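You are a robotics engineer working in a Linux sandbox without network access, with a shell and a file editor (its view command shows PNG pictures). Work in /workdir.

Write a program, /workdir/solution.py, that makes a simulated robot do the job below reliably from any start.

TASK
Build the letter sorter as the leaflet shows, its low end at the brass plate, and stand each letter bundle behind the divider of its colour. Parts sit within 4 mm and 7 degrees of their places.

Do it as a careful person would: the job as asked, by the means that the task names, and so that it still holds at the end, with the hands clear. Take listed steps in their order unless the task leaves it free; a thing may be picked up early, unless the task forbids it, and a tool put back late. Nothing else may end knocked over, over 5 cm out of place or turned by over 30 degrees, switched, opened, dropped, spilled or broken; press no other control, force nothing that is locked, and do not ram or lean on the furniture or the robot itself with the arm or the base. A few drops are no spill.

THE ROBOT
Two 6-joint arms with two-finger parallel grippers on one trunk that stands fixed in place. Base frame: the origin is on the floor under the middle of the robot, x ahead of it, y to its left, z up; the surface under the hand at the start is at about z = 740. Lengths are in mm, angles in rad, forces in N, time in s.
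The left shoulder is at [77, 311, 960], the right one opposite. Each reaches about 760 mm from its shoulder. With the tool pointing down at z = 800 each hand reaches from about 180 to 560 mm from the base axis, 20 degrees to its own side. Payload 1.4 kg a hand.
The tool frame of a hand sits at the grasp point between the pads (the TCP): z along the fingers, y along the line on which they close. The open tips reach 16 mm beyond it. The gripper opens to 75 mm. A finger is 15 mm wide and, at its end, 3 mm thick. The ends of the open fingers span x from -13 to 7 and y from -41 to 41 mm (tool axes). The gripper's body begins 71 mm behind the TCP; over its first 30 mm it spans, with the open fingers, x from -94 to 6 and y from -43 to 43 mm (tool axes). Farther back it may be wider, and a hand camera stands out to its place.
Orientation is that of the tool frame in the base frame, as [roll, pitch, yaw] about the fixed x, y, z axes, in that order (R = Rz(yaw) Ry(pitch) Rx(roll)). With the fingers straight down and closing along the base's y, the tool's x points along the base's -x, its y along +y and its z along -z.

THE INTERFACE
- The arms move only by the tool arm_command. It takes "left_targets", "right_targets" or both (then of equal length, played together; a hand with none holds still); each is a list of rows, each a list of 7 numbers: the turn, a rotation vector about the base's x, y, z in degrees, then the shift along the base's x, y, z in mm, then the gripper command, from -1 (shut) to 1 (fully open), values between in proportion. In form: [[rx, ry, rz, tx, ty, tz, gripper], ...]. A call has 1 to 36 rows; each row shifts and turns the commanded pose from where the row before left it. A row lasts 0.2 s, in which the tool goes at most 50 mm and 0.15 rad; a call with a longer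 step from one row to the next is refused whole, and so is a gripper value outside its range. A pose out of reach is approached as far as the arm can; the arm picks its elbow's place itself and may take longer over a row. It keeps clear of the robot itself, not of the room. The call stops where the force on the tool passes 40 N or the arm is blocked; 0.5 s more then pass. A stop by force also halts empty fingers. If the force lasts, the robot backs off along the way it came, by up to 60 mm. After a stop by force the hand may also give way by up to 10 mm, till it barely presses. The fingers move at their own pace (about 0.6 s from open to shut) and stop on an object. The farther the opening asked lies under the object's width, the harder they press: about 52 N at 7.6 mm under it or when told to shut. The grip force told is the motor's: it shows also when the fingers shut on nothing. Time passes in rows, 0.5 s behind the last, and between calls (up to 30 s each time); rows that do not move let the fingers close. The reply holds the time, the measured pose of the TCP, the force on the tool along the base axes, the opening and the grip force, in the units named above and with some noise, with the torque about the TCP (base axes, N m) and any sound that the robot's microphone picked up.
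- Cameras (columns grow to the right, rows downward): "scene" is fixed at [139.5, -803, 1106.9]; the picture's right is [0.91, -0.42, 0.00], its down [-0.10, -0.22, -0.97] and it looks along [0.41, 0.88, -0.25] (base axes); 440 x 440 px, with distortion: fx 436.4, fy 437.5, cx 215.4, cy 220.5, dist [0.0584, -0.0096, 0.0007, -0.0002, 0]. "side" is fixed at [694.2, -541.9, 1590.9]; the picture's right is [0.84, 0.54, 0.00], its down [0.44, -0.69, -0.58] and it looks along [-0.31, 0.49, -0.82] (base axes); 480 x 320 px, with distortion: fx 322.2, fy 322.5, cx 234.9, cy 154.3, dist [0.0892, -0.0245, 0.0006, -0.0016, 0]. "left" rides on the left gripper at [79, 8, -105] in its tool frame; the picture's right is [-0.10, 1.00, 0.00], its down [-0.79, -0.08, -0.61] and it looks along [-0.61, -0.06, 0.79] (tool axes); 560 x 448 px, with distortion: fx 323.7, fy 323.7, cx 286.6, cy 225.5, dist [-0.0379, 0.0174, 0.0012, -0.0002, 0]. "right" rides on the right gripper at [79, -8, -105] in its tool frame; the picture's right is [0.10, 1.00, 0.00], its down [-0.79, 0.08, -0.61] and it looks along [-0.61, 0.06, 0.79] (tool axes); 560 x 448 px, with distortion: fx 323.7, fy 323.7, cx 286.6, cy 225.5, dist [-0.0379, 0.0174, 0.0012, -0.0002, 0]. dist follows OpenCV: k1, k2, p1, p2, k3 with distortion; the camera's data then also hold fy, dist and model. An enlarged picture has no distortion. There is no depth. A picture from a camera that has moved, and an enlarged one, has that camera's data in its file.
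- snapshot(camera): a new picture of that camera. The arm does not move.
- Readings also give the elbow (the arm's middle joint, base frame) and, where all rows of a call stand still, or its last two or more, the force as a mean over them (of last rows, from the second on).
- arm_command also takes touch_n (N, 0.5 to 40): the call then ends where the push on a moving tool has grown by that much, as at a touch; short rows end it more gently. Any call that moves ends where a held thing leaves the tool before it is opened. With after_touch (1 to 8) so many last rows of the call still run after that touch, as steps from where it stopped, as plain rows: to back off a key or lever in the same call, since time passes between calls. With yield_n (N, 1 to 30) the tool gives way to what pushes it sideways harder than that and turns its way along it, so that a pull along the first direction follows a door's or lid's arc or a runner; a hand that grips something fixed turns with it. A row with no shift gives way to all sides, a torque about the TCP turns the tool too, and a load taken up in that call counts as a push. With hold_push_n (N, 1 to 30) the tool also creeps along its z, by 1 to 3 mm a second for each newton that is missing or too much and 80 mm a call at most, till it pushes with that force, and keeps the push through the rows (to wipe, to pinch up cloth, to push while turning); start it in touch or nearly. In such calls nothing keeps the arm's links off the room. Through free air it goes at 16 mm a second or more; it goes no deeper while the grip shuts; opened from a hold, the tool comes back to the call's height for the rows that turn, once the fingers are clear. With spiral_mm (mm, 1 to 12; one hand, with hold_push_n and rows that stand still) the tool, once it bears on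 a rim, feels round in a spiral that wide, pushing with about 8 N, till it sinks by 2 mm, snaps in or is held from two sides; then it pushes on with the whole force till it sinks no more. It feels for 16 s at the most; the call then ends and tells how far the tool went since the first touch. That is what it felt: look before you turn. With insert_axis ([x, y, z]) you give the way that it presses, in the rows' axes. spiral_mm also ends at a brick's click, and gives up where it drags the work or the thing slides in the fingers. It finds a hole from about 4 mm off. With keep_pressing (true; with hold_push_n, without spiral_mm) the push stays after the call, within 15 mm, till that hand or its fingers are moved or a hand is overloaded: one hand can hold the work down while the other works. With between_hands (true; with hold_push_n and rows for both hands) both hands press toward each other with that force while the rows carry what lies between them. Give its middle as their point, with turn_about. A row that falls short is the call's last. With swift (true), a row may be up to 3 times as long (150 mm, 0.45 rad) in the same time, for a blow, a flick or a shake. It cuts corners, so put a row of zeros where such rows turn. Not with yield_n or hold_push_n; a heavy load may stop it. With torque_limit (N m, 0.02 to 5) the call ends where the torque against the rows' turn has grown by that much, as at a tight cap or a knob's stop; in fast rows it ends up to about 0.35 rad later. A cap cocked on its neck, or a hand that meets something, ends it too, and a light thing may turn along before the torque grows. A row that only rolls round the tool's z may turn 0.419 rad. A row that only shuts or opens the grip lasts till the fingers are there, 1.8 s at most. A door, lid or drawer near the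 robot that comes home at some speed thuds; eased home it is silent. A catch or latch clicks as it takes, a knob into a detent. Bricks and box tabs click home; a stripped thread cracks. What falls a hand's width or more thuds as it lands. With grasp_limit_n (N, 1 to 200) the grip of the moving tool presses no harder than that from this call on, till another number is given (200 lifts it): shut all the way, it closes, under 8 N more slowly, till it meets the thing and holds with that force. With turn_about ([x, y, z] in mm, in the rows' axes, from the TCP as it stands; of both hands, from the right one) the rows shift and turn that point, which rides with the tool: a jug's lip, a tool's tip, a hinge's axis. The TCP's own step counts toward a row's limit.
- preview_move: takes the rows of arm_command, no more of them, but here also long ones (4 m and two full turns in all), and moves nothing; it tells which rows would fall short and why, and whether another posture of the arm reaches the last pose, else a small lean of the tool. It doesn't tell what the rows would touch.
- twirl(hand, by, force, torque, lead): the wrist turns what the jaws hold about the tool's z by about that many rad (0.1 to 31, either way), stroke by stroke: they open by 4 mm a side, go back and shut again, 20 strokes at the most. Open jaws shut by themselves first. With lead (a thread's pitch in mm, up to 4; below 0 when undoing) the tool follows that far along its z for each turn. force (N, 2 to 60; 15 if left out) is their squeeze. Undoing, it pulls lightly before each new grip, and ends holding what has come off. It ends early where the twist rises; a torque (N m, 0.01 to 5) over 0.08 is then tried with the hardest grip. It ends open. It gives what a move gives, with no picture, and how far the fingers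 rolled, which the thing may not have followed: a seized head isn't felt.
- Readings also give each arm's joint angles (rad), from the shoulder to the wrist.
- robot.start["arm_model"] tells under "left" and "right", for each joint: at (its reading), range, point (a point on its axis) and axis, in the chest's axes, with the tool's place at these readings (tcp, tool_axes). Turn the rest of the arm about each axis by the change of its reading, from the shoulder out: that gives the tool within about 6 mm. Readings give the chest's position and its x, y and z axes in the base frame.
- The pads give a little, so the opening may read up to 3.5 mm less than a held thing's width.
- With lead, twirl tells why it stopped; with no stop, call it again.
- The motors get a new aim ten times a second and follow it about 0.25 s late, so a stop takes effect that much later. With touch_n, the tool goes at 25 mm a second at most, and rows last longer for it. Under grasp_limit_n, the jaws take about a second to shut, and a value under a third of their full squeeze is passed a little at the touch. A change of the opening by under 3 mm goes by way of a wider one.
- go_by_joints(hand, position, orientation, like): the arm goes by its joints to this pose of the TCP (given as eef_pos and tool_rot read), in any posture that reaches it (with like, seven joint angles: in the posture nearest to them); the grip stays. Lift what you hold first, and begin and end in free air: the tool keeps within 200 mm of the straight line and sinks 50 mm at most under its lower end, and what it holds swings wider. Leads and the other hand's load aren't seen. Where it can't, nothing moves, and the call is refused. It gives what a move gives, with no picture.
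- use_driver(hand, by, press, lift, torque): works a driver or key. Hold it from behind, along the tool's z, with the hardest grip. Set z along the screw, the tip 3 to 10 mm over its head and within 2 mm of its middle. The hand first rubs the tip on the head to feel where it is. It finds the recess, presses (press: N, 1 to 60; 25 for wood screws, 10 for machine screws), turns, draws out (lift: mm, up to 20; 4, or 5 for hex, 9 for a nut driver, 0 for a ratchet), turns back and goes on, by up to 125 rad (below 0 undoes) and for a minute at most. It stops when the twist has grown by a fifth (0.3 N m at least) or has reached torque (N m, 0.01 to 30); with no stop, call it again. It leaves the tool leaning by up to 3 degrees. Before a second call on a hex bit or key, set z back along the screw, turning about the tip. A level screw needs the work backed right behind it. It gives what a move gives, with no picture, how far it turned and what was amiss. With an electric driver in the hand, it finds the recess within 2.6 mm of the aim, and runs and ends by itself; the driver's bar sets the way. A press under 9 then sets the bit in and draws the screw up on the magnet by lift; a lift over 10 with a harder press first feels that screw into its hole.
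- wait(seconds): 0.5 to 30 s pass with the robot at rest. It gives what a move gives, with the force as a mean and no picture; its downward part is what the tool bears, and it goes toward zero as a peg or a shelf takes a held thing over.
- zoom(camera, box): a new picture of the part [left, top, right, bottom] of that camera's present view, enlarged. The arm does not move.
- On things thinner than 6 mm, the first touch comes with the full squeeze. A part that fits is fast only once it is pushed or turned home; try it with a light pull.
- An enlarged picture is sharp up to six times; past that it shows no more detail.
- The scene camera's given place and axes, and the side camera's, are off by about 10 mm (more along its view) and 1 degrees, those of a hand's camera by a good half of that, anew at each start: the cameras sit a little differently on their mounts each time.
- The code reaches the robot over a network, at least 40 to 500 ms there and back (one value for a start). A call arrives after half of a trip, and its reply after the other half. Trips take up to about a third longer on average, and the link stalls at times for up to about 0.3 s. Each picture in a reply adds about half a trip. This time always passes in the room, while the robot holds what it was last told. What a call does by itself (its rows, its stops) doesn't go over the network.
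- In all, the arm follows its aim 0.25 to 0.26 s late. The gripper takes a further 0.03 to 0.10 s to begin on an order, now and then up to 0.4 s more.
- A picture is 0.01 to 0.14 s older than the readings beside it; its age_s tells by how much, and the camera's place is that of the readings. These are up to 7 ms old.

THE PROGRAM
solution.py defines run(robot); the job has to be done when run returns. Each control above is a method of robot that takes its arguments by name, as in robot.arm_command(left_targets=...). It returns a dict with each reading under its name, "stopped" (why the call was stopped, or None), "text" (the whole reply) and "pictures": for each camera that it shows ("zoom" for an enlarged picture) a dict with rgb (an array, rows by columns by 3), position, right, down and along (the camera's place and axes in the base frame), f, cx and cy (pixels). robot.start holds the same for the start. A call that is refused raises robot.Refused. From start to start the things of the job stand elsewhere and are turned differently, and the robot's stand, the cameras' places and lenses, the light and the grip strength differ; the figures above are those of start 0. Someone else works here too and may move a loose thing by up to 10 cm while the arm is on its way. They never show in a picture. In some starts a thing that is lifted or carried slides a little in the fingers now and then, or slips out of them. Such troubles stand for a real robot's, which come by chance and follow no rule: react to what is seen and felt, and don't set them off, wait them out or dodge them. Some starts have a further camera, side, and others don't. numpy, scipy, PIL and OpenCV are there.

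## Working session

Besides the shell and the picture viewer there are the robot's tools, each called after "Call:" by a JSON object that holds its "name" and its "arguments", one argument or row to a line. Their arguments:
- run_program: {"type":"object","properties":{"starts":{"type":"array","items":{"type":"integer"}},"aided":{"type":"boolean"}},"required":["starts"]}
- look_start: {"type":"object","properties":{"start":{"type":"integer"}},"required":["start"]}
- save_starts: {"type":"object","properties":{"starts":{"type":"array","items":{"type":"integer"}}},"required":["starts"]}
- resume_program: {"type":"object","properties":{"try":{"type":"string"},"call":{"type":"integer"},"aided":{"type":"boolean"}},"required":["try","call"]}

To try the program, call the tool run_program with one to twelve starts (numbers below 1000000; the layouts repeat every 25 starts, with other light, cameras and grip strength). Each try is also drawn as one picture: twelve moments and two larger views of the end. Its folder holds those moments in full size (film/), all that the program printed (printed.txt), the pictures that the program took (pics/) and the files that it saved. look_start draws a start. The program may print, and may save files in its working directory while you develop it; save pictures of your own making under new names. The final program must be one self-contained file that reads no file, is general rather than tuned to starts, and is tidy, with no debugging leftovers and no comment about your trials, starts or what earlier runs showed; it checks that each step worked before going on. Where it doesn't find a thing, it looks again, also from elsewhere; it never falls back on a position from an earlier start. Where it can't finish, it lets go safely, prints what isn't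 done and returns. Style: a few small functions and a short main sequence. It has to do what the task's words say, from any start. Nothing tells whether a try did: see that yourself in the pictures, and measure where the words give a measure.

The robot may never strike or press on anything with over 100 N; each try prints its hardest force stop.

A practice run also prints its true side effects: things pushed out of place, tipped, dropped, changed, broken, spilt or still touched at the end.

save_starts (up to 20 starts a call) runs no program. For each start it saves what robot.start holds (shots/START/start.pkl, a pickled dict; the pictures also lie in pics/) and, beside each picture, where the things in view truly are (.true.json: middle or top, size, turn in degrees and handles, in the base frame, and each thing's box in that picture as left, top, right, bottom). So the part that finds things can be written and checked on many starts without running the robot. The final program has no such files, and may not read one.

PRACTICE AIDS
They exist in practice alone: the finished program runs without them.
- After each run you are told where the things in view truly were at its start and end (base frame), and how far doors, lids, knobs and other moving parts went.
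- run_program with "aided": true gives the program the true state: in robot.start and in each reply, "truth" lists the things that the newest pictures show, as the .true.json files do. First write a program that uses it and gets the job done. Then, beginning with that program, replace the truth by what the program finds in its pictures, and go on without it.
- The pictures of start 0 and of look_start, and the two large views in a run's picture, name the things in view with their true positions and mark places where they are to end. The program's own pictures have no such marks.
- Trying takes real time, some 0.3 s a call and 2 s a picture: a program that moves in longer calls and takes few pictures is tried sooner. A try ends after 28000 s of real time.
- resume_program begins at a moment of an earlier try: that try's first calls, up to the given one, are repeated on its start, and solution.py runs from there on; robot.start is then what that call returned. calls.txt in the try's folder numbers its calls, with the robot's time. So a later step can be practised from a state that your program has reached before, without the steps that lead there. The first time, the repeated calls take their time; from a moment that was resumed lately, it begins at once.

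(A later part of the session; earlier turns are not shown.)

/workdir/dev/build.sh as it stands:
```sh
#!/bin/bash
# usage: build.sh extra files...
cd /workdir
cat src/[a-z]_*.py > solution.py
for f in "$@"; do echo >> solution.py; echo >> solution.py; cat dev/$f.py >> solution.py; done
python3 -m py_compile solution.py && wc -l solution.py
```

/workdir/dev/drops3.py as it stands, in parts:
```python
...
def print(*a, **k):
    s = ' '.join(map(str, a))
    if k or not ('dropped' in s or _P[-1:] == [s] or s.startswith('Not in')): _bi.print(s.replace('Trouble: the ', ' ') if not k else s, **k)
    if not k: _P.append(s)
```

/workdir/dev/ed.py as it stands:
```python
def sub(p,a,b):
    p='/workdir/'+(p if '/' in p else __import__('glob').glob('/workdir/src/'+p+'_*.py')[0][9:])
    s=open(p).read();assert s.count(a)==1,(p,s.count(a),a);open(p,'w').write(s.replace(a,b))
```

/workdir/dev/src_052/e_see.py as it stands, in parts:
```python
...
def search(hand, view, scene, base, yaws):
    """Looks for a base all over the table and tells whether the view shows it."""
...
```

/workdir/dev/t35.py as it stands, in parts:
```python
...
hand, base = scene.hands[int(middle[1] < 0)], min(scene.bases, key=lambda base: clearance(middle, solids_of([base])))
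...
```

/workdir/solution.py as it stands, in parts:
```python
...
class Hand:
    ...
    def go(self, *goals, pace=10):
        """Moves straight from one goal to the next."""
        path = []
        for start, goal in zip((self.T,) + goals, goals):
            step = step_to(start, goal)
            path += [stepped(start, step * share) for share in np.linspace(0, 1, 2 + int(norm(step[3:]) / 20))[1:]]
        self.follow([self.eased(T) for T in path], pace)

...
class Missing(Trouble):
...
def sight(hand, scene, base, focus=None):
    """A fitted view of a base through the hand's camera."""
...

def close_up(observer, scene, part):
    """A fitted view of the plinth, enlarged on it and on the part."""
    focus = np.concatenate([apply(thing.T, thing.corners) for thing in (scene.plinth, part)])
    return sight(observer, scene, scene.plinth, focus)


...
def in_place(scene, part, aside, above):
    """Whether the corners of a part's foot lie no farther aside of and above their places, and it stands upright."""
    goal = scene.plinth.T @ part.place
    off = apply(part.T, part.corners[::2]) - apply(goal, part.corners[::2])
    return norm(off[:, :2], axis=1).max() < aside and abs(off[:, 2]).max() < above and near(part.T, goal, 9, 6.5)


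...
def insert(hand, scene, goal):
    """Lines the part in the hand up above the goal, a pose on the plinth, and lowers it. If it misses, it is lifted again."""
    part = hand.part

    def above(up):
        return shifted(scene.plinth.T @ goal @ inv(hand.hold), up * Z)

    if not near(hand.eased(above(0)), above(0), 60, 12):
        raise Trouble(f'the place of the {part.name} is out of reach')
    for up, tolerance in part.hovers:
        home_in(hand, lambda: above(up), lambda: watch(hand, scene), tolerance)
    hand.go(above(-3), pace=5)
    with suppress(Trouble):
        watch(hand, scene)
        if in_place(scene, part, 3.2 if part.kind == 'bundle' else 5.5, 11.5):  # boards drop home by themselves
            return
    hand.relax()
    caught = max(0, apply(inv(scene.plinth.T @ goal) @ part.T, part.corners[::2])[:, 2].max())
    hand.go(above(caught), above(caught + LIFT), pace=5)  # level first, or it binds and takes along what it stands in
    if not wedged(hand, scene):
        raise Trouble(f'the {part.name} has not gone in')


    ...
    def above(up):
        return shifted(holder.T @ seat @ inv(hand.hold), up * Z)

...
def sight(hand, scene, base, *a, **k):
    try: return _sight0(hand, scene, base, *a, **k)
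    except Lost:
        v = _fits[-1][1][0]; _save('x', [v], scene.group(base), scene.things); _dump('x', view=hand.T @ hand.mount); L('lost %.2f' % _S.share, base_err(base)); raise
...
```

```bash
cd /workdir; grep -n -e 'build ' -e '!!' runs/053_start303/log.txt | cut -c1-120; echo;  grep -n -e 'build ' -e '!!' runs/053_start308/log.txt | cut -c1-120; echo; grep -n -e 'build ' -e '!!' runs/053_start307/log.txt | cut -c1-120 | head -20
```

```text
22: 17   33  build first rail
108: 85  146  build second rail
137:109  186  build black divider
168:135  227  build blue divider
206:168  283  build red divider
235:193  339   !! build the red divider has not stayed in its place
237:193  339  build red divider
271:222  397    !! put the red divider has not gone in
272:222  397   !! build the red divider has not gone in
274:222  397  build red divider
301:245  447   !! build the red divider has not stayed in its place
303:245  447  build red divider
340:276  511  build green divider
369:301  570  build yellow divider
437:358  681  build red bundle
490:400  771  build blue bundle
524:429  819  build green bundle
556:456  888  build yellow bundle

22: 17   35  build first rail
112: 90  169    !! put the first rail has not gone in
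113: 90  169   !! build the first rail has not gone in
115: 90  169  build first rail
145:116  199  build second rail
189:155  254  build black divider
220:181  301  build blue divider
252:208  345  build red divider
284:235  393  build green divider
315:261  441  build yellow divider
349:290  491  build red bundle
411:342  587  build blue bundle
451:379  644    !! put the blue bundle has not gone in
452:379  644   !! build the blue bundle has not gone in
454:379  644  build blue bundle
478:400  670    !! put the blue bundle has not gone in
479:400  670   !! build the blue bundle has not gone in
481:400  670  build blue bundle
505:421  697    !! put the blue bundle has not gone in
506:421  697   !! build the blue bundle has not gone in
508:421  697  build blue bundle
529:439  722    !! put the blue bundle has not gone in
530:439  722   !! build the blue bundle has not gone in
532:439  722  build blue bundle
559:462  752  build green bundle
594:492  808  build yellow bundle

22: 17   30  build first rail
31: 22   44     !! sight the plinth is not where it was
32: 22   44     !! take the plinth is not where it was
33: 22   44    !! slide the plinth is not where it was
34: 22   44   !! build the plinth is not where it was
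40: 26   54  build first rail
99: 74  142    !! put the first rail has not gone in
100: 74  142   !! build the first rail has not gone in
102: 74  142  build first rail
123: 92  164    !! put the first rail has not gone in
124: 92  164   !! build the first rail has not gone in
126: 92  164  build first rail
147:110  185    !! put the first rail has not gone in
148:110  185   !! build the first rail has not gone in
150:110  185  build first rail
171:127  207  build second rail
200:151  247  build black divider
229:175  286  build blue divider
261:202  330  build red divider
290:226  370  build green divider
```

```bash
cd /workdir; sed -n 206,340p runs/053_start303/log.txt | cut -c1-190 | grep -v 'follow'; ls runs/053_start303 | grep -E 'ov_(19[0-4]|24[3-6])'
```

```text
168  283  build red divider
170  291   take left red divider x 22 lean 0
171  291    sight l board 0.90 (8 9 9 9) e [0.4 -0.8 1 -0.9 -8.7 0.8] err [-3 -11.2] 0.2
173  295    sight l board 0.82 (7 9 8 8) e [0.5 -0.9 1 -0.9 -8.6 1.2] err [-2.9 -9.8] 0.5
175  299    grip l 0 -> 3.1
175  299   take width 3.1 off [-0.2 0 -0.1 0.4 -1.5 -2.5]
177  301   sight r plinth 0.80 (9 8 8 8 5) e [0.7 3.1 -0.6 0.2 -4.6 -4.3] err [0.4 -6.5] 0.4
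177  301   put red divider
180  311    sight r plinth 0.81 (9 9 9 6 6) e [0.7 3.1 -0.6 0.2 -4.6 -4.4] err [0.6 -6.5] 0.4
181  311    watch 0.51 0.78 off [10 8.1 0.3 -2.4 -1.6 165.3] hold [0.1 0 -0.2 -0.2 0.4 -2.2] err [-0.6 -1.4 0.2] yaw 0.0 tilt 13
183  318    sight r plinth 0.85 (9 9 9 7 6) e [0.7 3.2 -0.6 0.2 -4.6 -4.3] err [0.3 -6.5] 0.4
184  318    watch 0.43 0.76 off [0.2 0.4 -0.5 -1.6 0.9 61.7] hold [0 0.1 -0.3 -0.2 0.3 -3.3] err [-1.4 -1.3 -0.3] yaw -0.5 tilt 1
186  324    sight r plinth 0.86 (9 9 9 8 7) e [0.7 3.2 -0.6 0.2 -4.6 -4.3] err [0.4 -6.7] 0.4
187  324    watch 0.23 0.71 off [-0.3 -0.2 -0.2 0.9 -0.1 44.1] hold [-0.1 0.1 -0.2 -0.1 0.2 -3.3] err [-0.3 -1.8 0.1] yaw -0.2 tilt 1
189  331    sight r plinth 0.88 (9 9 8 8 7) e [0.6 3.2 -0.6 0.2 -4.6 -4.3] err [0.4 -6.7] 0.4
190  331    watch 0.11 0.78 off [-0.4 0 -0.3 0.7 0.4 0.1] hold [-0.1 0.2 -0.3 -0.2 0.3 -3.4] err [-0.3 -0.3 0.1] yaw -0.3 tilt 0
190  331    let_go
191  336     grip l 16.0 -> 16.0
193  339   sight r plinth 0.75 (9 8 8 8 6 2) e [0.6 3.2 -0.6 0.2 -4.6 -4.2] err [0.5 -6.8] 0.3
193  339   !! build the red divider has not stayed in its place
193  339  recover
193  339  build red divider
193  339   plinth_slide None
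196  353   take left red divider x 22 lean 0
197  353    sight l plinth 0.81 (9 8 7 7 7 7) e [-0.7 -1.2 1.1 -0.4 -8.7 0.3] err [-0.1 -8.8] 0.2
199  356    sight l plinth 0.79 (9 8 8 7 6 7) e [-0.8 -1.3 1.1 -0.3 -8.9 0.3] err [-0.7 -9.5] 0.2
201  360    grip l 0 -> 3.2
201  360   take width 3.2 off [0.1 -0.4 0.2 -0.9 0.6 -1.7]
203  362   sight r plinth 0.78 (9 8 8 7 4) e [0.6 3.2 -0.6 0.2 -4.6 -4.3] err [1.2 -7.1] 0.1
203  362   put red divider
205  364    sight r plinth 0.89 (9 9 9 8 7) e [0.5 3.3 -0.6 0.2 -4.6 -4] err [1 -7.2] 0.2
206  364    watch 0.35 0.76 off [-0.2 -0.2 -0.3 -0.2 0.1 24.7] hold [-0.2 -0.4 -0.2 1.3 0.1 -1.6] err [-0.5 -1.8 -0.3] yaw -0.3 tilt 0
208  370    sight r plinth 0.84 (9 9 9 7 6) e [0.5 3.2 -0.6 0.2 -4.6 -4.1] err [1 -7] 0.2
209  370    watch 0.72 0.79 off [0.2 -0.1 -0.1 -0.7 2.2 68.2] hold [-0.1 -0.5 -0.3 1.1 0.3 -1.7] err [-0.9 -2 0.2] yaw -0.1 tilt 0
211  376    sight r plinth 0.87 (9 9 9 8 7) e [0.5 3.2 -0.6 0.2 -4.6 -4] err [0.9 -7] 0.2
212  376    watch 0.47 0.75 off [-0.2 -0.2 0.1 3.1 -1 43.4] hold [-0.1 -0.5 -0.2 1.4 0.1 -1.1] err [-1.1 -1.7 0.4] yaw -0.9 tilt 0
214  380    sight r plinth 0.86 (9 9 9 7 7) e [0.5 3.2 -0.6 0.2 -4.6 -4] err [0.9 -6.9] 0.2
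215  380    watch 0.75 0.79 off [0.2 0 0.1 0.3 1.7 46.1] hold [-0.1 -0.5 -0.2 1.3 0.2 -1.6] err [-0.8 -1.4 0.1] yaw -0.9 tilt 0
217  388    sight r plinth 0.86 (8 9 9 8 7) e [0.4 3.3 -0.6 0.2 -4.6 -3.6] err [1 -7.1] 0.2
218  388    watch 0.11 0.72 off [1.8 0 0.2 1.9 3.2 27.7] hold [-0.2 -0.2 -0.2 1.1 0.1 -1.3] err [-1.2 -1.1 -0.3] yaw -0.8 tilt 2
221  397    sight r plinth 0.85 (9 9 8 7 7) e [0.5 3.2 -0.6 0.2 -4.6 -3.8] err [0.7 -6.8] 0.2
222  397    watch 0.16 0.70 off [-1.9 -1 0 4.3 -4.3 43.6] hold [-0.1 0.1 -0.1 0.6 0.1 -1.7] err [-0.5 -1.7 -0.4] yaw -0.0 tilt 2
222  397    !! put the red divider has not gone in
222  397   !! build the red divider has not gone in
222  397  recover
222  397  build red divider
222  397   plinth_slide None
224  406   sight r plinth 0.75 (9 8 7 6 5) e [0.8 3 -0.6 0.2 -4.6 -5.6] err [2 -7.6] 0.1
224  406   put red divider
226  408    sight r plinth 0.87 (9 9 9 8 7) e [0.6 3.2 -0.6 0.2 -4.6 -4.5] err [1.4 -7.6] 0.1
227  408    watch 0.10 0.70 off [-1.9 -1 -0.1 4.2 -4 44] hold [-0.1 0.1 -0.1 0.6 0.1 -1.6] err [-0.6 -1.3 -0.1] yaw -0.0 tilt 2
229  414    sight r plinth 0.84 (9 9 9 7 6) e [0.6 3.2 -0.6 0.2 -4.6 -4.4] err [1.4 -7.7] 0.2
230  414    watch 0.40 0.74 off [-0.2 0.1 -0.1 0.3 -1.7 64.8] hold [-0.1 0 -0.3 0.7 0.3 -1.3] err [-0.6 -1.6 -0.2] yaw -0.1 tilt 1
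232  421    sight r plinth 0.86 (9 9 9 7 7) e [0.6 3.2 -0.6 0.2 -4.6 -4.5] err [1.3 -7.4] 0.2
233  421    watch 0.41 0.73 off [-0.1 0.4 -0.1 -1 -0.5 47.6] hold [-0.1 0 -0.2 0.8 0.2 -1.2] err [-0.8 -1.4 -0.4] yaw -0.1 tilt 1
235  426    sight r plinth 0.86 (9 9 9 8 7) e [0.6 3.2 -0.6 0.2 -4.6 -4.5] err [1.3 -7.4] 0.2
236  426    watch 0.75 0.79 off [0 -0.4 -0.2 1.9 -1.8 42.4] hold [0 0.1 -0.3 0.7 0.4 -1.3] err [-0.5 -1.7 0.4] yaw -0.2 tilt 1
238  432    sight r plinth 0.85 (9 9 9 7 7) e [0.7 3.2 -0.6 0.2 -4.6 -4.5] err [1.1 -7.3] 0.2
239  432    watch 0.33 0.73 off [0.1 0 0.1 -0.6 -1 48] hold [-0.1 0 -0.2 0.8 0.1 -0.9] err [-0.6 -1.1 -0] yaw 0.1 tilt 0
241  439    sight r plinth 0.88 (9 9 8 8 7) e [0.6 3.2 -0.6 0.2 -4.6 -4.4] err [1.1 -7.4] 0.2
242  439    watch 0.16 0.80 off [0.6 0 0.2 0.1 -0.4 -0.1] hold [-0.1 0 -0.2 0.9 0.1 -1.2] err [-1 -1.8 -0.1] yaw -0.8 tilt 0
242  439    let_go
243  445     grip l 16.0 -> 16.1
245  447   sight r plinth 0.74 (9 9 8 8 6 2) e [0.6 3.2 -0.6 0.2 -4.6 -4.3] err [1 -7.3] 0.2
245  447   !! build the red divider has not stayed in its place
245  447  recover
245  447  build red divider
245  447   plinth_slide None
248  461   take left red divider x 22 lean 0
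249  461    sight l plinth 0.81 (9 8 7 7 7 8) e [-0.7 -1.2 1.1 0.9 -8.1 0.3] err [0.9 -8.9] 0.1
251  464    sight l plinth 0.79 (9 8 8 7 6 6) e [-0.8 -1.3 1.1 1.2 -8.2 0.5] err [1.2 -8] 0.3
253  469    grip l 0 -> 3.2
253  469   take width 3.2 off [-0.2 -0.1 -0.1 -0.3 -1 -1.1]
255  471   sight r plinth 0.79 (9 8 7 8 5) e [0.7 3.1 -0.6 0.2 -4.6 -4.6] err [1.2 -7.4] 0.2
255  471   put red divider
257  472    sight r plinth 0.89 (9 9 9 8 7) e [0.6 3.2 -0.6 0.2 -4.6 -4.5] err [0.9 -7.5] 0.2
258  472    watch 0.15 0.74 off [-0.5 -0.2 0.2 -0.4 -0.3 25.8] hold [-0.2 -0.3 -0.2 1.8 0.1 -0.8] err [-0.6 -1 -0.2] yaw -0.8 tilt 1
260  478    sight r plinth 0.86 (9 9 9 8 7) e [0.7 3.2 -0.6 0.2 -4.6 -4.4] err [0.9 -7.2] 0.2
261  478    watch 0.53 0.77 off [0 -0.2 0.2 1.4 -0.8 64.7] hold [-0.1 -0.3 -0.2 1.8 0.3 -0.7] err [-0.8 -1.8 -0.3] yaw -0.8 tilt 0
263  484    sight r plinth 0.87 (9 9 9 8 7) e [0.6 3.2 -0.6 0.2 -4.6 -4.4] err [0.8 -7.2] 0.3
264  484    watch 0.22 0.72 off [0.3 0.3 0 -1.4 1.6 47.4] hold [-0.1 -0.4 -0.2 1.8 0.2 -0.8] err [-1.3 -1.6 0.4] yaw 0.0 tilt 0
266  490    sight r plinth 0.88 (9 9 9 8 7) e [0.7 3.2 -0.6 0.2 -4.6 -4.5] err [0.7 -7.1] 0.3
267  490    watch 0.25 0.73 off [0.1 -0.1 -0.1 -0.5 1.6 46] hold [0 -0.4 -0.2 1.9 0.3 -0.6] err [-0.7 -1.5 0] yaw -0.1 tilt 0
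269  495    sight r plinth 0.89 (9 9 9 8 8) e [0.6 3.2 -0.6 0.2 -4.6 -4.4] err [0.7 -7.1] 0.3
270  495    watch 0.76 0.82 off [-0.2 -0.3 -0.1 1 0 42.9] hold [-0.1 -0.4 -0.2 1.9 0.1 -0.6] err [-1.3 -1.8 -0.1] yaw -0.1 tilt 0
272  503    sight r plinth 0.90 (9 9 9 9 7) e [0.6 3.2 -0.6 0.2 -4.6 -4.4] err [0.6 -7] 0.3
273  503    watch 0.11 0.81 off [0 0.2 -0.1 0 0 0.2] hold [-0.1 -0.3 -0.3 2 0.2 -0.5] err [-0.8 -1 0.2] yaw -0.1 tilt 0
273  503    let_go
274  509     grip l 16.0 -> 16.2
276  511   sight r plinth 0.78 (9 9 9 8 6 3) e [0.6 3.2 -0.6 0.2 -4.6 -4.4] err [0.6 -7.1] 0.3
276  511  build green divider
ov_190_w0.jpg
ov_190_w1.jpg
ov_193_s0.jpg
ov_245_s0.jpg
```

```bash
cd /workdir; sed -n 425,560p runs/053_start308/log.txt | cut -c1-190 | grep -v ' sight '
```

```text
353  610   put blue bundle
355  621    follow r 41 -> [442.4 -19.6 1030.1] lag [0.4 -0.5 0.5 -0.8 4.1 1.1] F [1 1 -0]
357  621    watch 0.99 0.92 off [1 1.8 0 -7.8 0.4 103.6] hold [-0.6 0.1 -0.3 3.2 0.4 -0.5] err [2.4 -0.5 -0.5] yaw 0.0 tilt 2
358  624    follow r 3 -> [443.4 -20.3 1003.6] lag [0.2 -0.1 -0.1 0.1 1.1 1.2] F [2 0 0]
360  624    watch 0.97 0.91 off [-0.1 0.2 0 -0.3 2.4 78.8] hold [-1 1.7 -0.2 1.4 -0.1 -2.3] err [2.1 -1.5 0.8] yaw -1.0 tilt 1
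361  626    follow r 2 -> [442.8 -18.6 1009] lag [0.3 0 -0.2 1.6 0.3 -0.4] F [1 0 -0]
363  626    watch 0.97 0.91 off [0 0.1 -0.3 -0.3 -0.7 81.3] hold [-1 2 -0.5 0.9 -0.5 -2.7] err [3.1 -0.3 -0.7] yaw -0.3 tilt 0
364  631    follow r 5 -> [444.4 -17.5 943.9] lag [0.2 0.2 0 -0.1 -1.1 -3] F [0 0 -0]
366  631    watch 0.95 0.89 off [-1.2 0.2 0.5 3.6 -0.4 18.2] hold [-0.6 0.3 -0.2 5 0.5 -0.6] err [0.2 -1.5 1.2] yaw -0.5 tilt 1
367  633    follow r 2 -> [441.7 -20.8 938.7] lag [0.1 0.1 -0.3 1.9 -1.2 -2.3] F [0 0 -2]
369  633    watch 0.95 0.91 off [-0.1 0.1 0.4 0.4 3 13.2] hold [-0.5 0.3 0.2 3 1.1 -0.7] err [0.5 -2.1 1.2] yaw -0.6 tilt 2
370  636    follow r 2 -> [444.2 -19.4 939.3] lag [-0.1 0.2 -0.5 1.6 -0.7 -2.1] F [0 0 -1]
372  636    watch 0.94 0.90 off [0 -0.1 0 -1.2 -1.2 13.8] hold [-0.4 0.6 0.4 2.8 1.4 -1] err [1.2 -1.8 0.8] yaw -0.0 tilt 2
373  639    follow r 1 -> [445.7 -16.8 926.8] lag [-1 0.5 -0.6 0.2 -2.8 -6.4] F [1 0 5]
375  639    watch 0.94 0.92 off [-0.3 -0.4 0.6 1 -2.7 2.2] hold [-0.3 0.9 0.7 2.1 2.1 -0.6] err [1.2 -1.6 1.2] yaw 0.6 tilt 2
376  642    follow r 1 -> [447.3 -17.7 928.6] lag [-0.2 0.3 -0.3 0.4 -1.4 -1.9] F [1 0 0]
377  644    follow r 3 -> [443.6 -20.4 953] lag [-0.4 0.1 -0.4 2.2 -0.5 -0.4] F [0 0 -0]
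379  644    watch 0.92 0.92 off [0.9 -0.2 0 0.4 4.1 26.5] hold [-0.2 0.8 0.4 0.9 1.2 -0.5] err [-0.3 -2.3 0.5] yaw 0.0 tilt 2
379  644    !! put the blue bundle has not gone in
379  644   !! build the blue bundle has not gone in
379  644  recover
379  644  build blue bundle
379  644   plinth_slide None
380  649   follow l 3 -> [295.6 131 1013.7] lag [0 -0.1 0.2 -1.3 -0.1 1.5] F [-1 0 -1]
381  649   put blue bundle
382  651    follow r 1 -> [440.7 -17.7 952] lag [-0.4 0.1 -0.6 2.1 -0.5 -0.7] F [0 0 -2]
384  651    watch 0.92 0.91 off [0.8 0 -0.2 -0.2 3.6 26.7] hold [-0.2 0.9 0.2 0.7 1 -0.6] err [0.2 -1.9 0.7] yaw -0.2 tilt 2
385  655    follow r 5 -> [440.9 -19.4 1005] lag [0 -0.2 -0.4 2.8 0.1 -0.3] F [1 0 -1]
387  655    watch 0.98 0.92 off [1.1 0.1 0 -2.1 1.8 79] hold [-0.6 2.1 0.1 -0.6 0.4 -2] err [2 -1 0] yaw 0.0 tilt 2
388  659    follow r 5 -> [442.7 -18.4 941.1] lag [-0.3 -0.3 -0.5 2.8 -1.1 -1] F [2 0 -0]
390  659    watch 0.93 0.92 off [-0.8 -0.4 -0.3 1.2 -1 14.5] hold [-0.1 0.6 0.2 -1.4 0 -0.4] err [1 -1.7 0.5] yaw -0.3 tilt 1
391  662    follow r 2 -> [441.7 -16 940] lag [-0.1 -0.1 -0.3 1.3 -1.3 -1.2] F [0 0 -0]
393  662    watch 0.94 0.91 off [0.1 0.3 0 1.2 0.5 15.2] hold [-0.1 0.9 0.1 -1.6 -0.1 0.2] err [0.5 -1.5 0.2] yaw 0.0 tilt 1
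394  665    follow r 1 -> [440.3 -15.8 924.7] lag [-0.1 -0.2 -0.3 1.9 -1.7 -4.5] F [-1 -1 2]
396  665    watch 0.94 0.92 off [-0.1 0 0.5 1.2 2.4 1.3] hold [-0.1 0.8 0.3 -1.5 0.3 0.3] err [0.8 -1.5 0.3] yaw 0.5 tilt 1
397  668    follow r 1 -> [438.9 -14.5 926.8] lag [-0.1 0.1 -0.2 0.9 -1.2 -1.8] F [-1 0 -0]
398  670    follow r 3 -> [440.9 -17.2 951.1] lag [0 0.1 -0.2 1.6 -1 -1.1] F [0 0 -2]
400  670    watch 0.92 0.91 off [0.2 0.1 -0.1 -1.6 1.1 25.8] hold [-0.1 0.9 0.1 -1.6 0 0.1] err [0.5 -1.9 0.8] yaw -0.1 tilt 1
400  670    !! put the blue bundle has not gone in
400  670   !! build the blue bundle has not gone in
400  670  recover
400  670  build blue bundle
400  670   plinth_slide None
401  676   follow l 8 -> [307.8 176.5 1018.6] lag [0.3 0 -0.3 -0.6 1 -1.2] F [0 -1 -1]
402  676   put blue bundle
403  678    follow r 1 -> [440.9 -17.5 950.7] lag [-0.1 0.1 -0.2 1.4 -1 -1.6] F [1 0 -1]
405  678    watch 0.94 0.90 off [0.3 0.1 -0.1 -2.1 0.5 26.4] hold [-0.1 0.9 0 -1.5 -0.1 0.2] err [0.9 -1.3 0.4] yaw -0.1 tilt 1
406  682    follow r 5 -> [443.2 -12 1004.5] lag [0 -0.2 -0.3 1.9 0 -1.8] F [0 0 -0]
408  682    watch 0.96 0.90 off [1.4 -0.6 0.4 0.4 0.2 80.2] hold [0 0.8 0.7 -1.3 0.9 0.3] err [-0.1 -1.1 0.2] yaw 0.4 tilt 1
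409  686    follow r 5 -> [444.2 -12.4 937.7] lag [-0.1 -0.1 -0.5 2.4 0.5 -1.2] F [0 -1 -0]
411  686    watch 0.95 0.90 off [-1.4 0.5 -0.1 -2.4 -0.9 14.1] hold [0 1 0.4 -1.8 0.5 0.1] err [0.9 -2.2 1.1] yaw -0.1 tilt 0
412  689    follow r 2 -> [444.3 -11.9 939.4] lag [0.1 0.5 -0.3 2.5 1.3 -1.7] F [-1 0 -1]
414  689    watch 0.91 0.90 off [-0.5 0.3 -0.3 -0.8 -1 14] hold [-0.1 1 0.2 -1.8 0 0.1] err [1.6 -1.4 1] yaw -0.3 tilt 1
415  692    follow r 1 -> [444.9 -7.7 925.4] lag [-0.8 0.4 -0.1 1.8 -1.9 -5.2] F [0 0 4]
417  692    watch 0.90 0.92 off [-0.3 -0.6 -0.2 3.1 -1.6 1.8] hold [0 1.4 0.2 -2.2 0.4 0.2] err [2.3 -1.8 0.8] yaw -0.2 tilt 1
418  694    follow r 1 -> [445 -7.5 927.4] lag [-0.3 0.2 -0.1 0.4 -1.2 -1.7] F [1 0 1]
419  697    follow r 3 -> [442.8 -11.6 952.7] lag [-0.4 0.1 -0.4 2.6 -0.6 -0.8] F [0 1 -1]
421  697    watch 0.94 0.91 off [0.6 0 0.3 -0.9 1.1 26.9] hold [0 1.3 -0.1 -2.2 -0.1 0.2] err [0.8 -1.6 0.9] yaw 0.3 tilt 2
421  697    !! put the blue bundle has not gone in
421  697   !! build the blue bundle has not gone in
421  697  recover
421  697  build blue bundle
421  697   plinth_slide None
422  703   follow l 7 -> [267.2 163.1 1047.6] lag [0 0.3 0.3 -2.1 -0.4 -0.8] F [1 0 0]
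423  703   put blue bundle
424  705    follow r 1 -> [442.4 -12.1 951.5] lag [-0.4 0.1 -0.5 2.5 -0.6 -1.2] F [0 1 -2]
426  705    watch 0.95 0.93 off [0.5 0 0.5 -0.3 0.1 27.4] hold [0 1.3 -0.1 -2.2 0 0.2] err [0.2 -0.7 0.4] yaw 0.5 tilt 1
427  709    follow r 5 -> [440.7 -18.8 1003.9] lag [-0.2 -0.2 -0.3 2.7 0.3 -0.8] F [1 0 -1]
429  709    watch 0.96 0.94 off [0.8 0.1 -0.4 -1.5 0.3 79.3] hold [-0.4 2.3 -0.1 -1 0.4 -1.6] err [0.3 -0.6 0.3] yaw -0.4 tilt 1
430  713    follow r 5 -> [443 -21.1 939.9] lag [-0.2 -0.3 -0.2 1.5 0.8 -0.4] F [-1 0 -0]
432  713    watch 0.93 0.91 off [-0.4 0.1 0.5 0 0.1 15] hold [-0.1 1.2 0.1 0.1 1.1 0.5] err [-0.2 -1.4 1] yaw 0.5 tilt 1
433  716    follow r 1 -> [443.4 -17.4 926.1] lag [-0.9 0.2 -0.4 0.7 -1.6 -5.2] F [1 1 7]
435  716    watch 0.90 0.91 off [-0.8 -0.7 0.3 3.3 -1.8 2.4] hold [-0.1 1.5 0.5 -0.1 1.6 0.3] err [0.1 -2 1.4] yaw 0.3 tilt 1
436  719    follow r 1 -> [444.5 -18.3 927.9] lag [-0.4 0.2 -0.2 -0.1 -0.5 -1.8] F [0 1 1]
437  722    follow r 3 -> [443 -22.1 953.1] lag [-0.3 0 -0.4 0.5 0.4 -0.4] F [-1 0 -2]
439  722    watch 0.95 0.92 off [0.6 0.2 0 -1.4 2.6 28] hold [-0.1 1.6 0.4 -0.1 1.4 0.1] err [-0.9 -2.1 1] yaw 0.0 tilt 2
439  722    !! put the blue bundle has not gone in
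439  722   !! build the blue bundle has not gone in
439  722  recover
439  722  build blue bundle
439  722   plinth_slide None
440  727   follow l 5 -> [293.9 131.3 1013.4] lag [-0.3 0 -0.1 0.6 -0.7 1.2] F [-1 0 0]
441  727   put blue bundle
442  729    follow r 1 -> [441.6 -21 952.8] lag [-0.3 0 -0.4 0.3 0.3 -0.7] F [-1 -1 -1]
444  729    watch 0.94 0.92 off [0.4 0.2 -0.2 -1.8 2.5 27.8] hold [-0.1 1.4 0.2 0.1 1.2 -0.5] err [-0.4 -2.1 0.8] yaw -0.2 tilt 2
445  733    follow r 5 -> [441.2 -17.5 1005.7] lag [0 0 -0.2 2.1 0.1 -1.2] F [1 0 -1]
447  733    watch 0.96 0.92 off [0.7 0.1 -1 -3.6 -0.4 79.5] hold [-0.5 2.5 -0.3 -1.3 0 -1.7] err [2.4 0 0.5] yaw -1.0 tilt 1
448  736    follow r 2 -> [442.4 -18.6 1007] lag [0 -0.1 0.2 1.5 1.2 -1.7] F [0 0 -1]
450  736    watch 0.98 0.93 off [0 0 -0.5 -1 -0.2 80.7] hold [-0.7 3 -0.6 -0.5 0 -2.3] err [2.9 0.2 -0.3] yaw -0.5 tilt 1
451  740    follow r 5 -> [441 -19.5 942.2] lag [0.2 -0.3 -0.1 2.1 1.4 -3.2] F [0 0 -0]
453  740    watch 0.94 0.92 off [-0.4 0.3 1.1 2.2 3.9 16.1] hold [-0.5 1.6 0 1.1 1.1 -0.7] err [-0.5 -2.3 1.1] yaw 0.1 tilt 1
454  743    follow r 2 -> [443 -18.1 938.4] lag [0 0 -0.3 2.1 -0.1 -2.2] F [1 0 -1]
456  743    watch 0.94 0.91 off [-0.7 0 0.1 1.2 0.1 12.9] hold [-0.2 1.5 0.2 1.4 1.7 -0.6] err [-0.3 -1.7 0.9] yaw 0.1 tilt 1
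457  746    follow r 1 -> [444.6 -17.2 925.7] lag [-1.2 0.2 -0.4 0.5 -2.2 -5.3] F [-2 0 3]
459  746    watch 0.95 0.91 off [-0.3 -0.1 0.2 2.1 -0.4 1.6] hold [-0.1 2.6 0.3 0.1 2.1 -0] err [0.9 -1.9 0.6] yaw 0.2 tilt 1
459  746    let_go
460  750     grip r 26.8 -> 26.6
461  752     follow r 3 -> [445.1 -17.7 977.9] lag [-0.9 -0.1 -0.6 0.1 -1.3 -3.1] F [0 1 -1]
462  752  build green bundle
463  758   follow r 14 -> [487.4 -242.1 989.6] lag [-0.7 -0.6 -0.5 0.2 -1.4 -2.8] F [2 1 0]
```

```bash
cd /workdir/runs/053_start303; python3 -c "
import cv2,numpy as np
a=[cv2.imread(f) for f in ('ov_190_w0.jpg','ov_193_s0.jpg','ov_190_w1.jpg')]
print([x.shape for x in a])
a=[cv2.resize(x,(int(x.shape[1]*600/x.shape[0]),600)) for x in a]
cv2.imwrite('/tmp/o.jpg',np.hstack(a))"
```

```text
[(668, 840, 3), (668, 840, 3), (668, 840, 3)]
```

View /tmp/o.jpg

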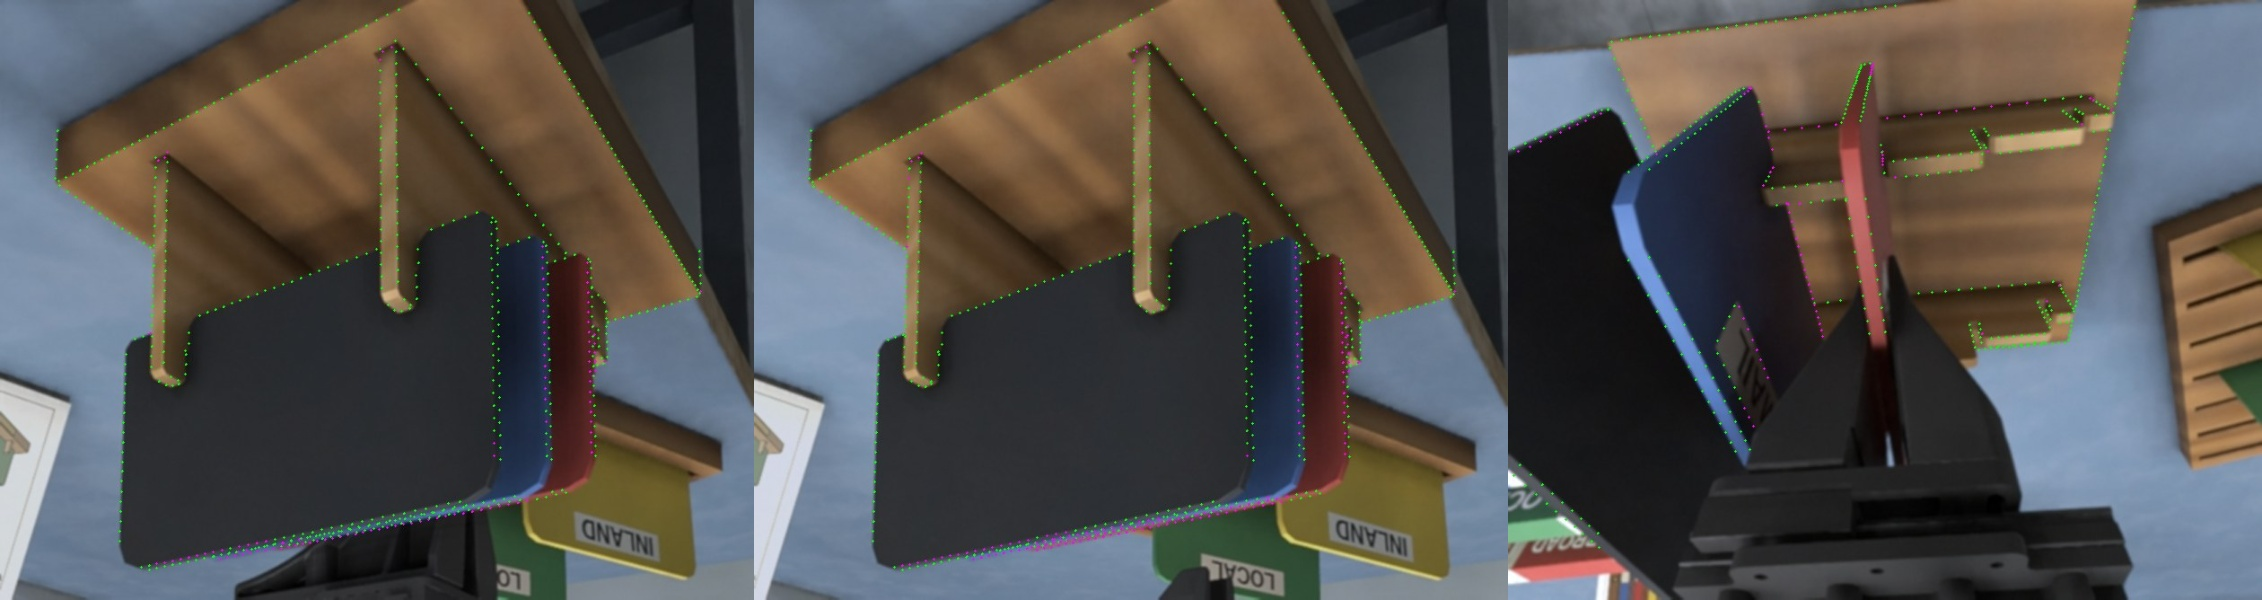

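```bash
cd /workdir; cat > dev/t60.py <<'E'
import glob,re,sys,numpy as np
np.set_printoptions(precision=1,suppress=True,linewidth=200)
rows=[]
for f in sorted(sum([glob.glob(f'runs/{b}_start*/log.txt') for b in sys.argv[1:]],[])):
    part=None; W=[]; lag=None
    for l in open(f):
        m=re.search(r' put (\w+ \w+)$',l.strip())
        if m: part=m[1]; W=[]
        if not part or 'bundle' not in part: continue
        m=re.search(r'follow r .* lag \[(.*?)\] F \[(.*?)\]',l)
        if m: lag=np.array(m[1].split(),float)
        m=re.search(r'watch \S+ \S+ off \[(.*?)\].*?err \[(.*?)\]',l)
        if m:
            off=np.array(m[1].split(),float); err=np.array(m[2].split(),float)
            if W and abs(off[5])<6 and 10<W[-1][0][5]<18:
                rows.append(np.r_[off[3:], off[3:]-err, off[3:5]-W[-1][0][3:5], lag[5]-W[-1][1][5]])
            W.append((off,lag))
R=np.array(rows); print(len(R))
print('est xyz | true xyz | shift xy | press')
for q in (0,5,25,50,75,95,100): print(q,np.percentile(R,q,axis=0))
sh=np.hypot(R[:,6],R[:,7]); p=-R[:,8]
for a,b in ((-9,1),(1,2),(2,3),(3,4),(4,9)):
    k=(p>a)&(p<=b)
    if k.any(): print(a,b,k.sum(),sh[k].mean().round(2),sh[k].max().round(2))
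E
python3 dev/t60.py 049 050 053
```

```text
147
est xyz | true xyz | shift xy | press
0 [-3.6 -2.7 -0.3 -4.5 -1.9  0.  -3.7 -2.3 -4.8]
5 [-2.  -1.1 -0.1 -2.3 -1.2  0.  -1.8 -1.2 -3.2]
25 [-0.7 -0.3  0.  -0.6 -0.3  0.  -0.7 -0.5 -2.7]
50 [ 0.   0.2  0.1  0.1  0.1  0.  -0.1  0.  -2.5]
75 [ 0.6  0.6  0.3  0.7  0.8  0.   0.7  0.6 -2.4]
95 [ 1.6  1.2  1.   1.9  1.7  1.   1.7  1.3 -2.1]
100 [ 3.3  2.4  2.4  3.2  3.9  1.   3.9  2.5 -1.7]
1 2 6 1.55 2.77
2 3 131 1.08 3.47
3 4 8 2.59 3.95
4 9 2 3.24 3.81
```

```bash
cd /workdir; sed -n 70,171p runs/053_start307/log.txt | cut -c1-175 | grep -v -e ' sight ' -e recover -e plinth_slide -e 'build'
```

```text
 49  107   follow r 9 -> [242.5 -213.5 1020.3] lag [0.2 -0.1 0 0.4 -1.1 -0.9] F [-1 0 0]
 49  107   take left first rail x 20 lean 40
 51  109    follow l 2 -> [566.5 188.7 876.1] lag [0.3 0.2 0.1 0.8 1.1 -0.6] F [1 1 0]
 53  112    follow l 4 -> [569.6 189.1 819.5] lag [0.4 0.1 0.3 0 1.2 0.3] F [-2 0 0]
 55  114    follow l 1 -> [568.2 189.2 800.6] lag [0.3 0 0.4 -0.5 1.9 0.2] F [-2 0 1]
 56  116    grip l 0 -> 5.4
 56  116   take width 5.4 off [0.2 0 -0.3 0.1 -0.1 1]
 57  118   follow l 2 -> [567.1 190.1 823.5] lag [0.3 -0.1 0.2 0.6 1 2.3] F [2 0 -1]
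 58  118   put first rail
 59  125    follow l 30 -> [428.2 16.6 928.3] lag [-0.3 -0.3 0.5 1.3 0.9 2.5] F [0 1 -1]
 61  125    watch 0.15 0.53 off [0.1 2 -2.9 -0.1 -7.5 130.1] hold [0.4 0.1 -0.5 -0.2 0.5 1.6] err [-0.2 0.5 0.1] yaw 0.1 tilt 2
 62  130    follow l 6 -> [426.9 17.8 846.9] lag [0 0.2 -0.1 1.1 -0.1 -1.6] F [-1 2 -0]
 64  130    watch 0.92 0.87 off [0.3 -0.1 -0.1 -0.6 1.2 46.9] hold [0.6 0.1 -0.5 -0.3 0.7 1.6] err [-0.8 -0.2 -0.1] yaw -0.1 tilt 0
 65  133    follow l 3 -> [428.7 17.2 821.2] lag [0.1 0.3 -0.2 0 -0.4 -2.3] F [-1 0 0]
 67  133    watch 0.93 0.87 off [0 -0.2 0.3 1.6 0.8 20.8] hold [0.8 0.1 -0.5 -0.2 0.9 1.7] err [-0.6 -0.1 -0.2] yaw 0.3 tilt 1
 68  136    follow l 2 -> [427 16.8 805.4] lag [-0.8 0.9 -0.1 0.7 -0.4 -10.1] F [-15 2 23]
 70  136    watch 0.38 0.63 off [0.9 -3.8 0 2.3 0.6 5.8] hold [0.7 -2.8 -0.4 2.2 0.8 0.4] err [-0.7 -0.5 -0.4] yaw -0.0 tilt 4
 71  139    follow l 1 -> [427.2 15.2 810.2] lag [0 0.3 0.2 0.7 0.5 -2.5] F [-3 0 6]
 72  142    follow l 3 -> [429.9 17.5 837.2] lag [0.1 0.3 -0.1 0.6 -0.4 0.9] F [0 0 -2]
 74  142    watch 0.90 0.86 off [-0.1 0.3 0.4 1.4 2 32.9] hold [0.7 -2.8 -0.4 2.1 0.9 0.4] err [0.2 -0.7 -0.1] yaw 0.4 tilt 1
 74  142    !! put the first rail has not gone in
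 75  148   follow r 3 -> [219.8 -218.2 1022.2] lag [-0.4 0.2 -0.3 -0.7 -1.2 -0.2] F [2 -1 0]
 76  148   put first rail
 77  150    follow l 1 -> [430 17.5 834.4] lag [0.1 0.4 -0.1 0.3 0.1 0.1] F [0 0 -1]
 79  150    watch 0.92 0.86 off [-0.3 0.3 0.4 2.2 1.8 33.7] hold [0.6 -2.8 -0.4 2.1 0.8 0.4] err [-0.7 0 -0.3] yaw 0.4 tilt 1
 80  152    follow l 3 -> [428.4 15 847.4] lag [0.2 0.6 -0.2 0.2 -0.4 -1.5] F [0 1 0]
 82  152    watch 0.91 0.87 off [-0.2 -0.2 0.2 1.9 1.2 46.7] hold [0.7 -2.8 -0.4 2.1 0.8 0.4] err [-1.2 0.2 -0.3] yaw 0.2 tilt 1
 83  155    follow l 3 -> [428.7 14 822.4] lag [0.3 0.5 -0.2 -0.1 0.1 -2.7] F [1 1 -0]
 85  155    watch 0.89 0.85 off [-0.1 0.1 0.2 0.7 -1.4 21.5] hold [0.6 -2.8 -0.4 2.1 0.8 0.4] err [-0.5 0.2 -0.5] yaw 0.2 tilt 0
 86  158    follow l 2 -> [433.4 9.6 810.3] lag [-0.2 1.9 -0.5 -4.3 0.2 -15] F [-13 3 27]
 88  158    watch 0.14 0.57 off [0.8 -0.1 0.2 3.5 -3.6 14.5] hold [1.6 0.4 -0.5 -8 2.2 3.1] err [-0.9 -7.5 0.5] yaw 0.2 tilt 0
 89  161    follow l 1 -> [441.4 8.6 816.9] lag [0.3 0.8 -0.1 -1.8 0.6 -3.3] F [-1 -1 2]
 90  164    follow l 3 -> [436.3 14.4 839.8] lag [0.1 0.5 -0.2 -1 -0.9 -0.1] F [0 0 -1]
 92  164    watch 0.94 0.88 off [-0.3 1 0.2 5.7 0.4 37] hold [0.9 0.7 -0.4 -1.1 1.1 2.5] err [-1.1 0 0] yaw 0.2 tilt 1
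 92  164    !! put the first rail has not gone in
 93  171   follow r 5 -> [223.9 -192.5 987.6] lag [0.2 -0.2 -0.1 0.6 0.9 -0] F [0 0 1]
 94  171   put first rail
 95  172    follow l 1 -> [435.3 15.3 837] lag [0.1 0.5 -0.2 -1.2 -0.7 -0.6] F [0 0 -0]
 97  172    watch 0.92 0.88 off [-0.5 1 0.2 6 0.1 37.7] hold [0.8 0.7 -0.5 -1.1 0.9 2.6] err [-0.9 -0.7 -0.4] yaw 0.2 tilt 1
 98  175    follow l 2 -> [428 15.2 845.8] lag [0.1 0.1 -0.1 0 -1.1 -1.6] F [0 0 0]
100  175    watch 0.91 0.84 off [-0.1 0.6 0.1 -0.3 1.2 45.7] hold [0.7 0.7 -0.5 -1.1 0.8 2.5] err [-0.2 -0.3 -0.3] yaw 0.1 tilt 1
101  177    follow l 3 -> [428 14.1 820.5] lag [0.3 0.3 -0.1 0.8 -0.8 -1.8] F [0 0 -0]
103  177    watch 0.91 0.86 off [-0.1 -0.3 0.1 0 -0.2 20.6] hold [0.7 0.7 -0.5 -1 0.8 2.6] err [-0.7 -0.7 -0.4] yaw 0.1 tilt 1
104  180    follow l 2 -> [434.8 12.9 809.7] lag [-0.2 2.3 -0.4 -5.2 0.9 -14.5] F [-6 3 20]
106  180    watch 0.90 0.89 off [0 -0.3 0.1 11.7 -5 13.7] hold [1 4.1 -0.7 -4 1.2 4.8] err [-1.1 -0.5 -0.3] yaw 0.1 tilt 0
107  183    follow l 1 -> [442.2 7.5 815.5] lag [0.2 0.7 -0.2 -1.8 0.9 -3] F [2 -1 2]
108  185    follow l 3 -> [428.9 16.1 839.7] lag [0.1 0.4 -0.3 -0.6 -1 -0.8] F [2 -1 -1]
110  185    watch 0.90 0.86 off [0 1.2 0.4 -1.7 2.2 38] hold [0.8 4.4 -0.5 -4.4 0.9 5] err [-0.1 0 0] yaw 0.4 tilt 1
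110  185    !! put the first rail has not gone in
111  193   follow r 10 -> [265.9 -236.9 988.6] lag [-0.1 0.3 0.1 -1.1 0 0.5] F [0 0 -1]
112  193   put first rail
113  194    follow l 1 -> [428.5 16.9 837.3] lag [0.1 0.4 -0.4 -0.8 -0.8 -1.2] F [0 0 -1]
115  194    watch 0.91 0.86 off [0 1.2 0.4 -1.5 2 38.7] hold [0.8 4.3 -0.6 -4.5 0.9 5] err [-0.8 -0.9 0.7] yaw 0.4 tilt 1
116  197    follow l 2 -> [429.1 16.2 845.1] lag [0.3 0.2 -0.3 -0.1 -0.9 -2.2] F [0 0 -1]
118  197    watch 0.90 0.87 off [-0.3 0.2 0.1 0.4 1.4 46.8] hold [0.7 4.3 -0.5 -4.3 0.8 5] err [-0.4 -0.9 -0.2] yaw 0.1 tilt 1
119  199    follow l 3 -> [429.8 16.5 819.2] lag [0.5 0.4 -0.4 -0.1 -1.1 -2.5] F [0 -1 -1]
121  199    watch 0.89 0.85 off [0 -0.1 0.1 0.8 0.8 20.2] hold [0.8 4.4 -0.6 -4.3 0.8 5] err [-0.6 -0.8 0.2] yaw 0.1 tilt 1
122  202    follow l 2 -> [429.3 17.2 803] lag [-0.8 1.3 -0.4 0 -2 -9.6] F [-15 3 22]
124  202    watch 0.88 0.86 off [1.2 -3.4 0 1.2 0.6 5.3] hold [0.7 2.2 -0.5 -2.4 0.8 3.8] err [-0.5 -0.3 0.2] yaw -0.0 tilt 3
124  202    let_go
125  205     grip l 18.0 -> 18.4
126  207     follow l 4 -> [429.5 13.5 868.4] lag [0.2 0.6 -0.3 -1.1 -0.6 -0.3] F [0 0 -1]
```

```bash
cd /workdir/dev; cat > e46.py <<'E'
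from ed import sub
sub('i', """    close_up(observer, scene, part)
    if part.share < .3 or not in_place(scene, part, 4, 3.5):""", """    close_up(observer, scene, part)
    if part.share < .3:  # its neighbours may hide it from the observer
        sight(hand, scene, plinth)
    if part.share < .3 or not in_place(scene, part, 4, 3.5):""")
sub('g', """    hand.go(above(-3), pace=5)
""", """    hand.go(above(-1 if part.kind == 'bundle' else -3), pace=5)
""")
E
python3 e46.py; cd ..; dev/build.sh; diff dev/solution_052.py solution.py; cp solution.py dev/solution_054.py; rm -rf dev/src_054; cp -r src dev/src_054
```

```text
1776 solution.py
1211c1211,1212
<     for radii, slid in (((), 0), ((6, 4), 0), ((18, 6, 4), 0), ((50, 12, 4), 0), ((70, 16, 4), 1)):
---
>     searches = [(radii, False, 0) for radii in ((), (6, 4), (18, 6, 4), (50, 12, 4))]
>     for radii, slid, swing in searches + [((70, 16, 4), True, swing) for swing in (0, 18, -18, 36, -36)]:
1212a1214
>         part.T = hand.T @ pose(turn=swing * Y) @ hand.hold
1265c1267
<     hand.go(above(-3), pace=5)
---
>     hand.go(above(-1 if part.kind == 'bundle' else -3), pace=5)
1698a1701,1702
>     if part.share < .3:  # its neighbours may hide it from the observer
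>         sight(hand, scene, plinth)
```

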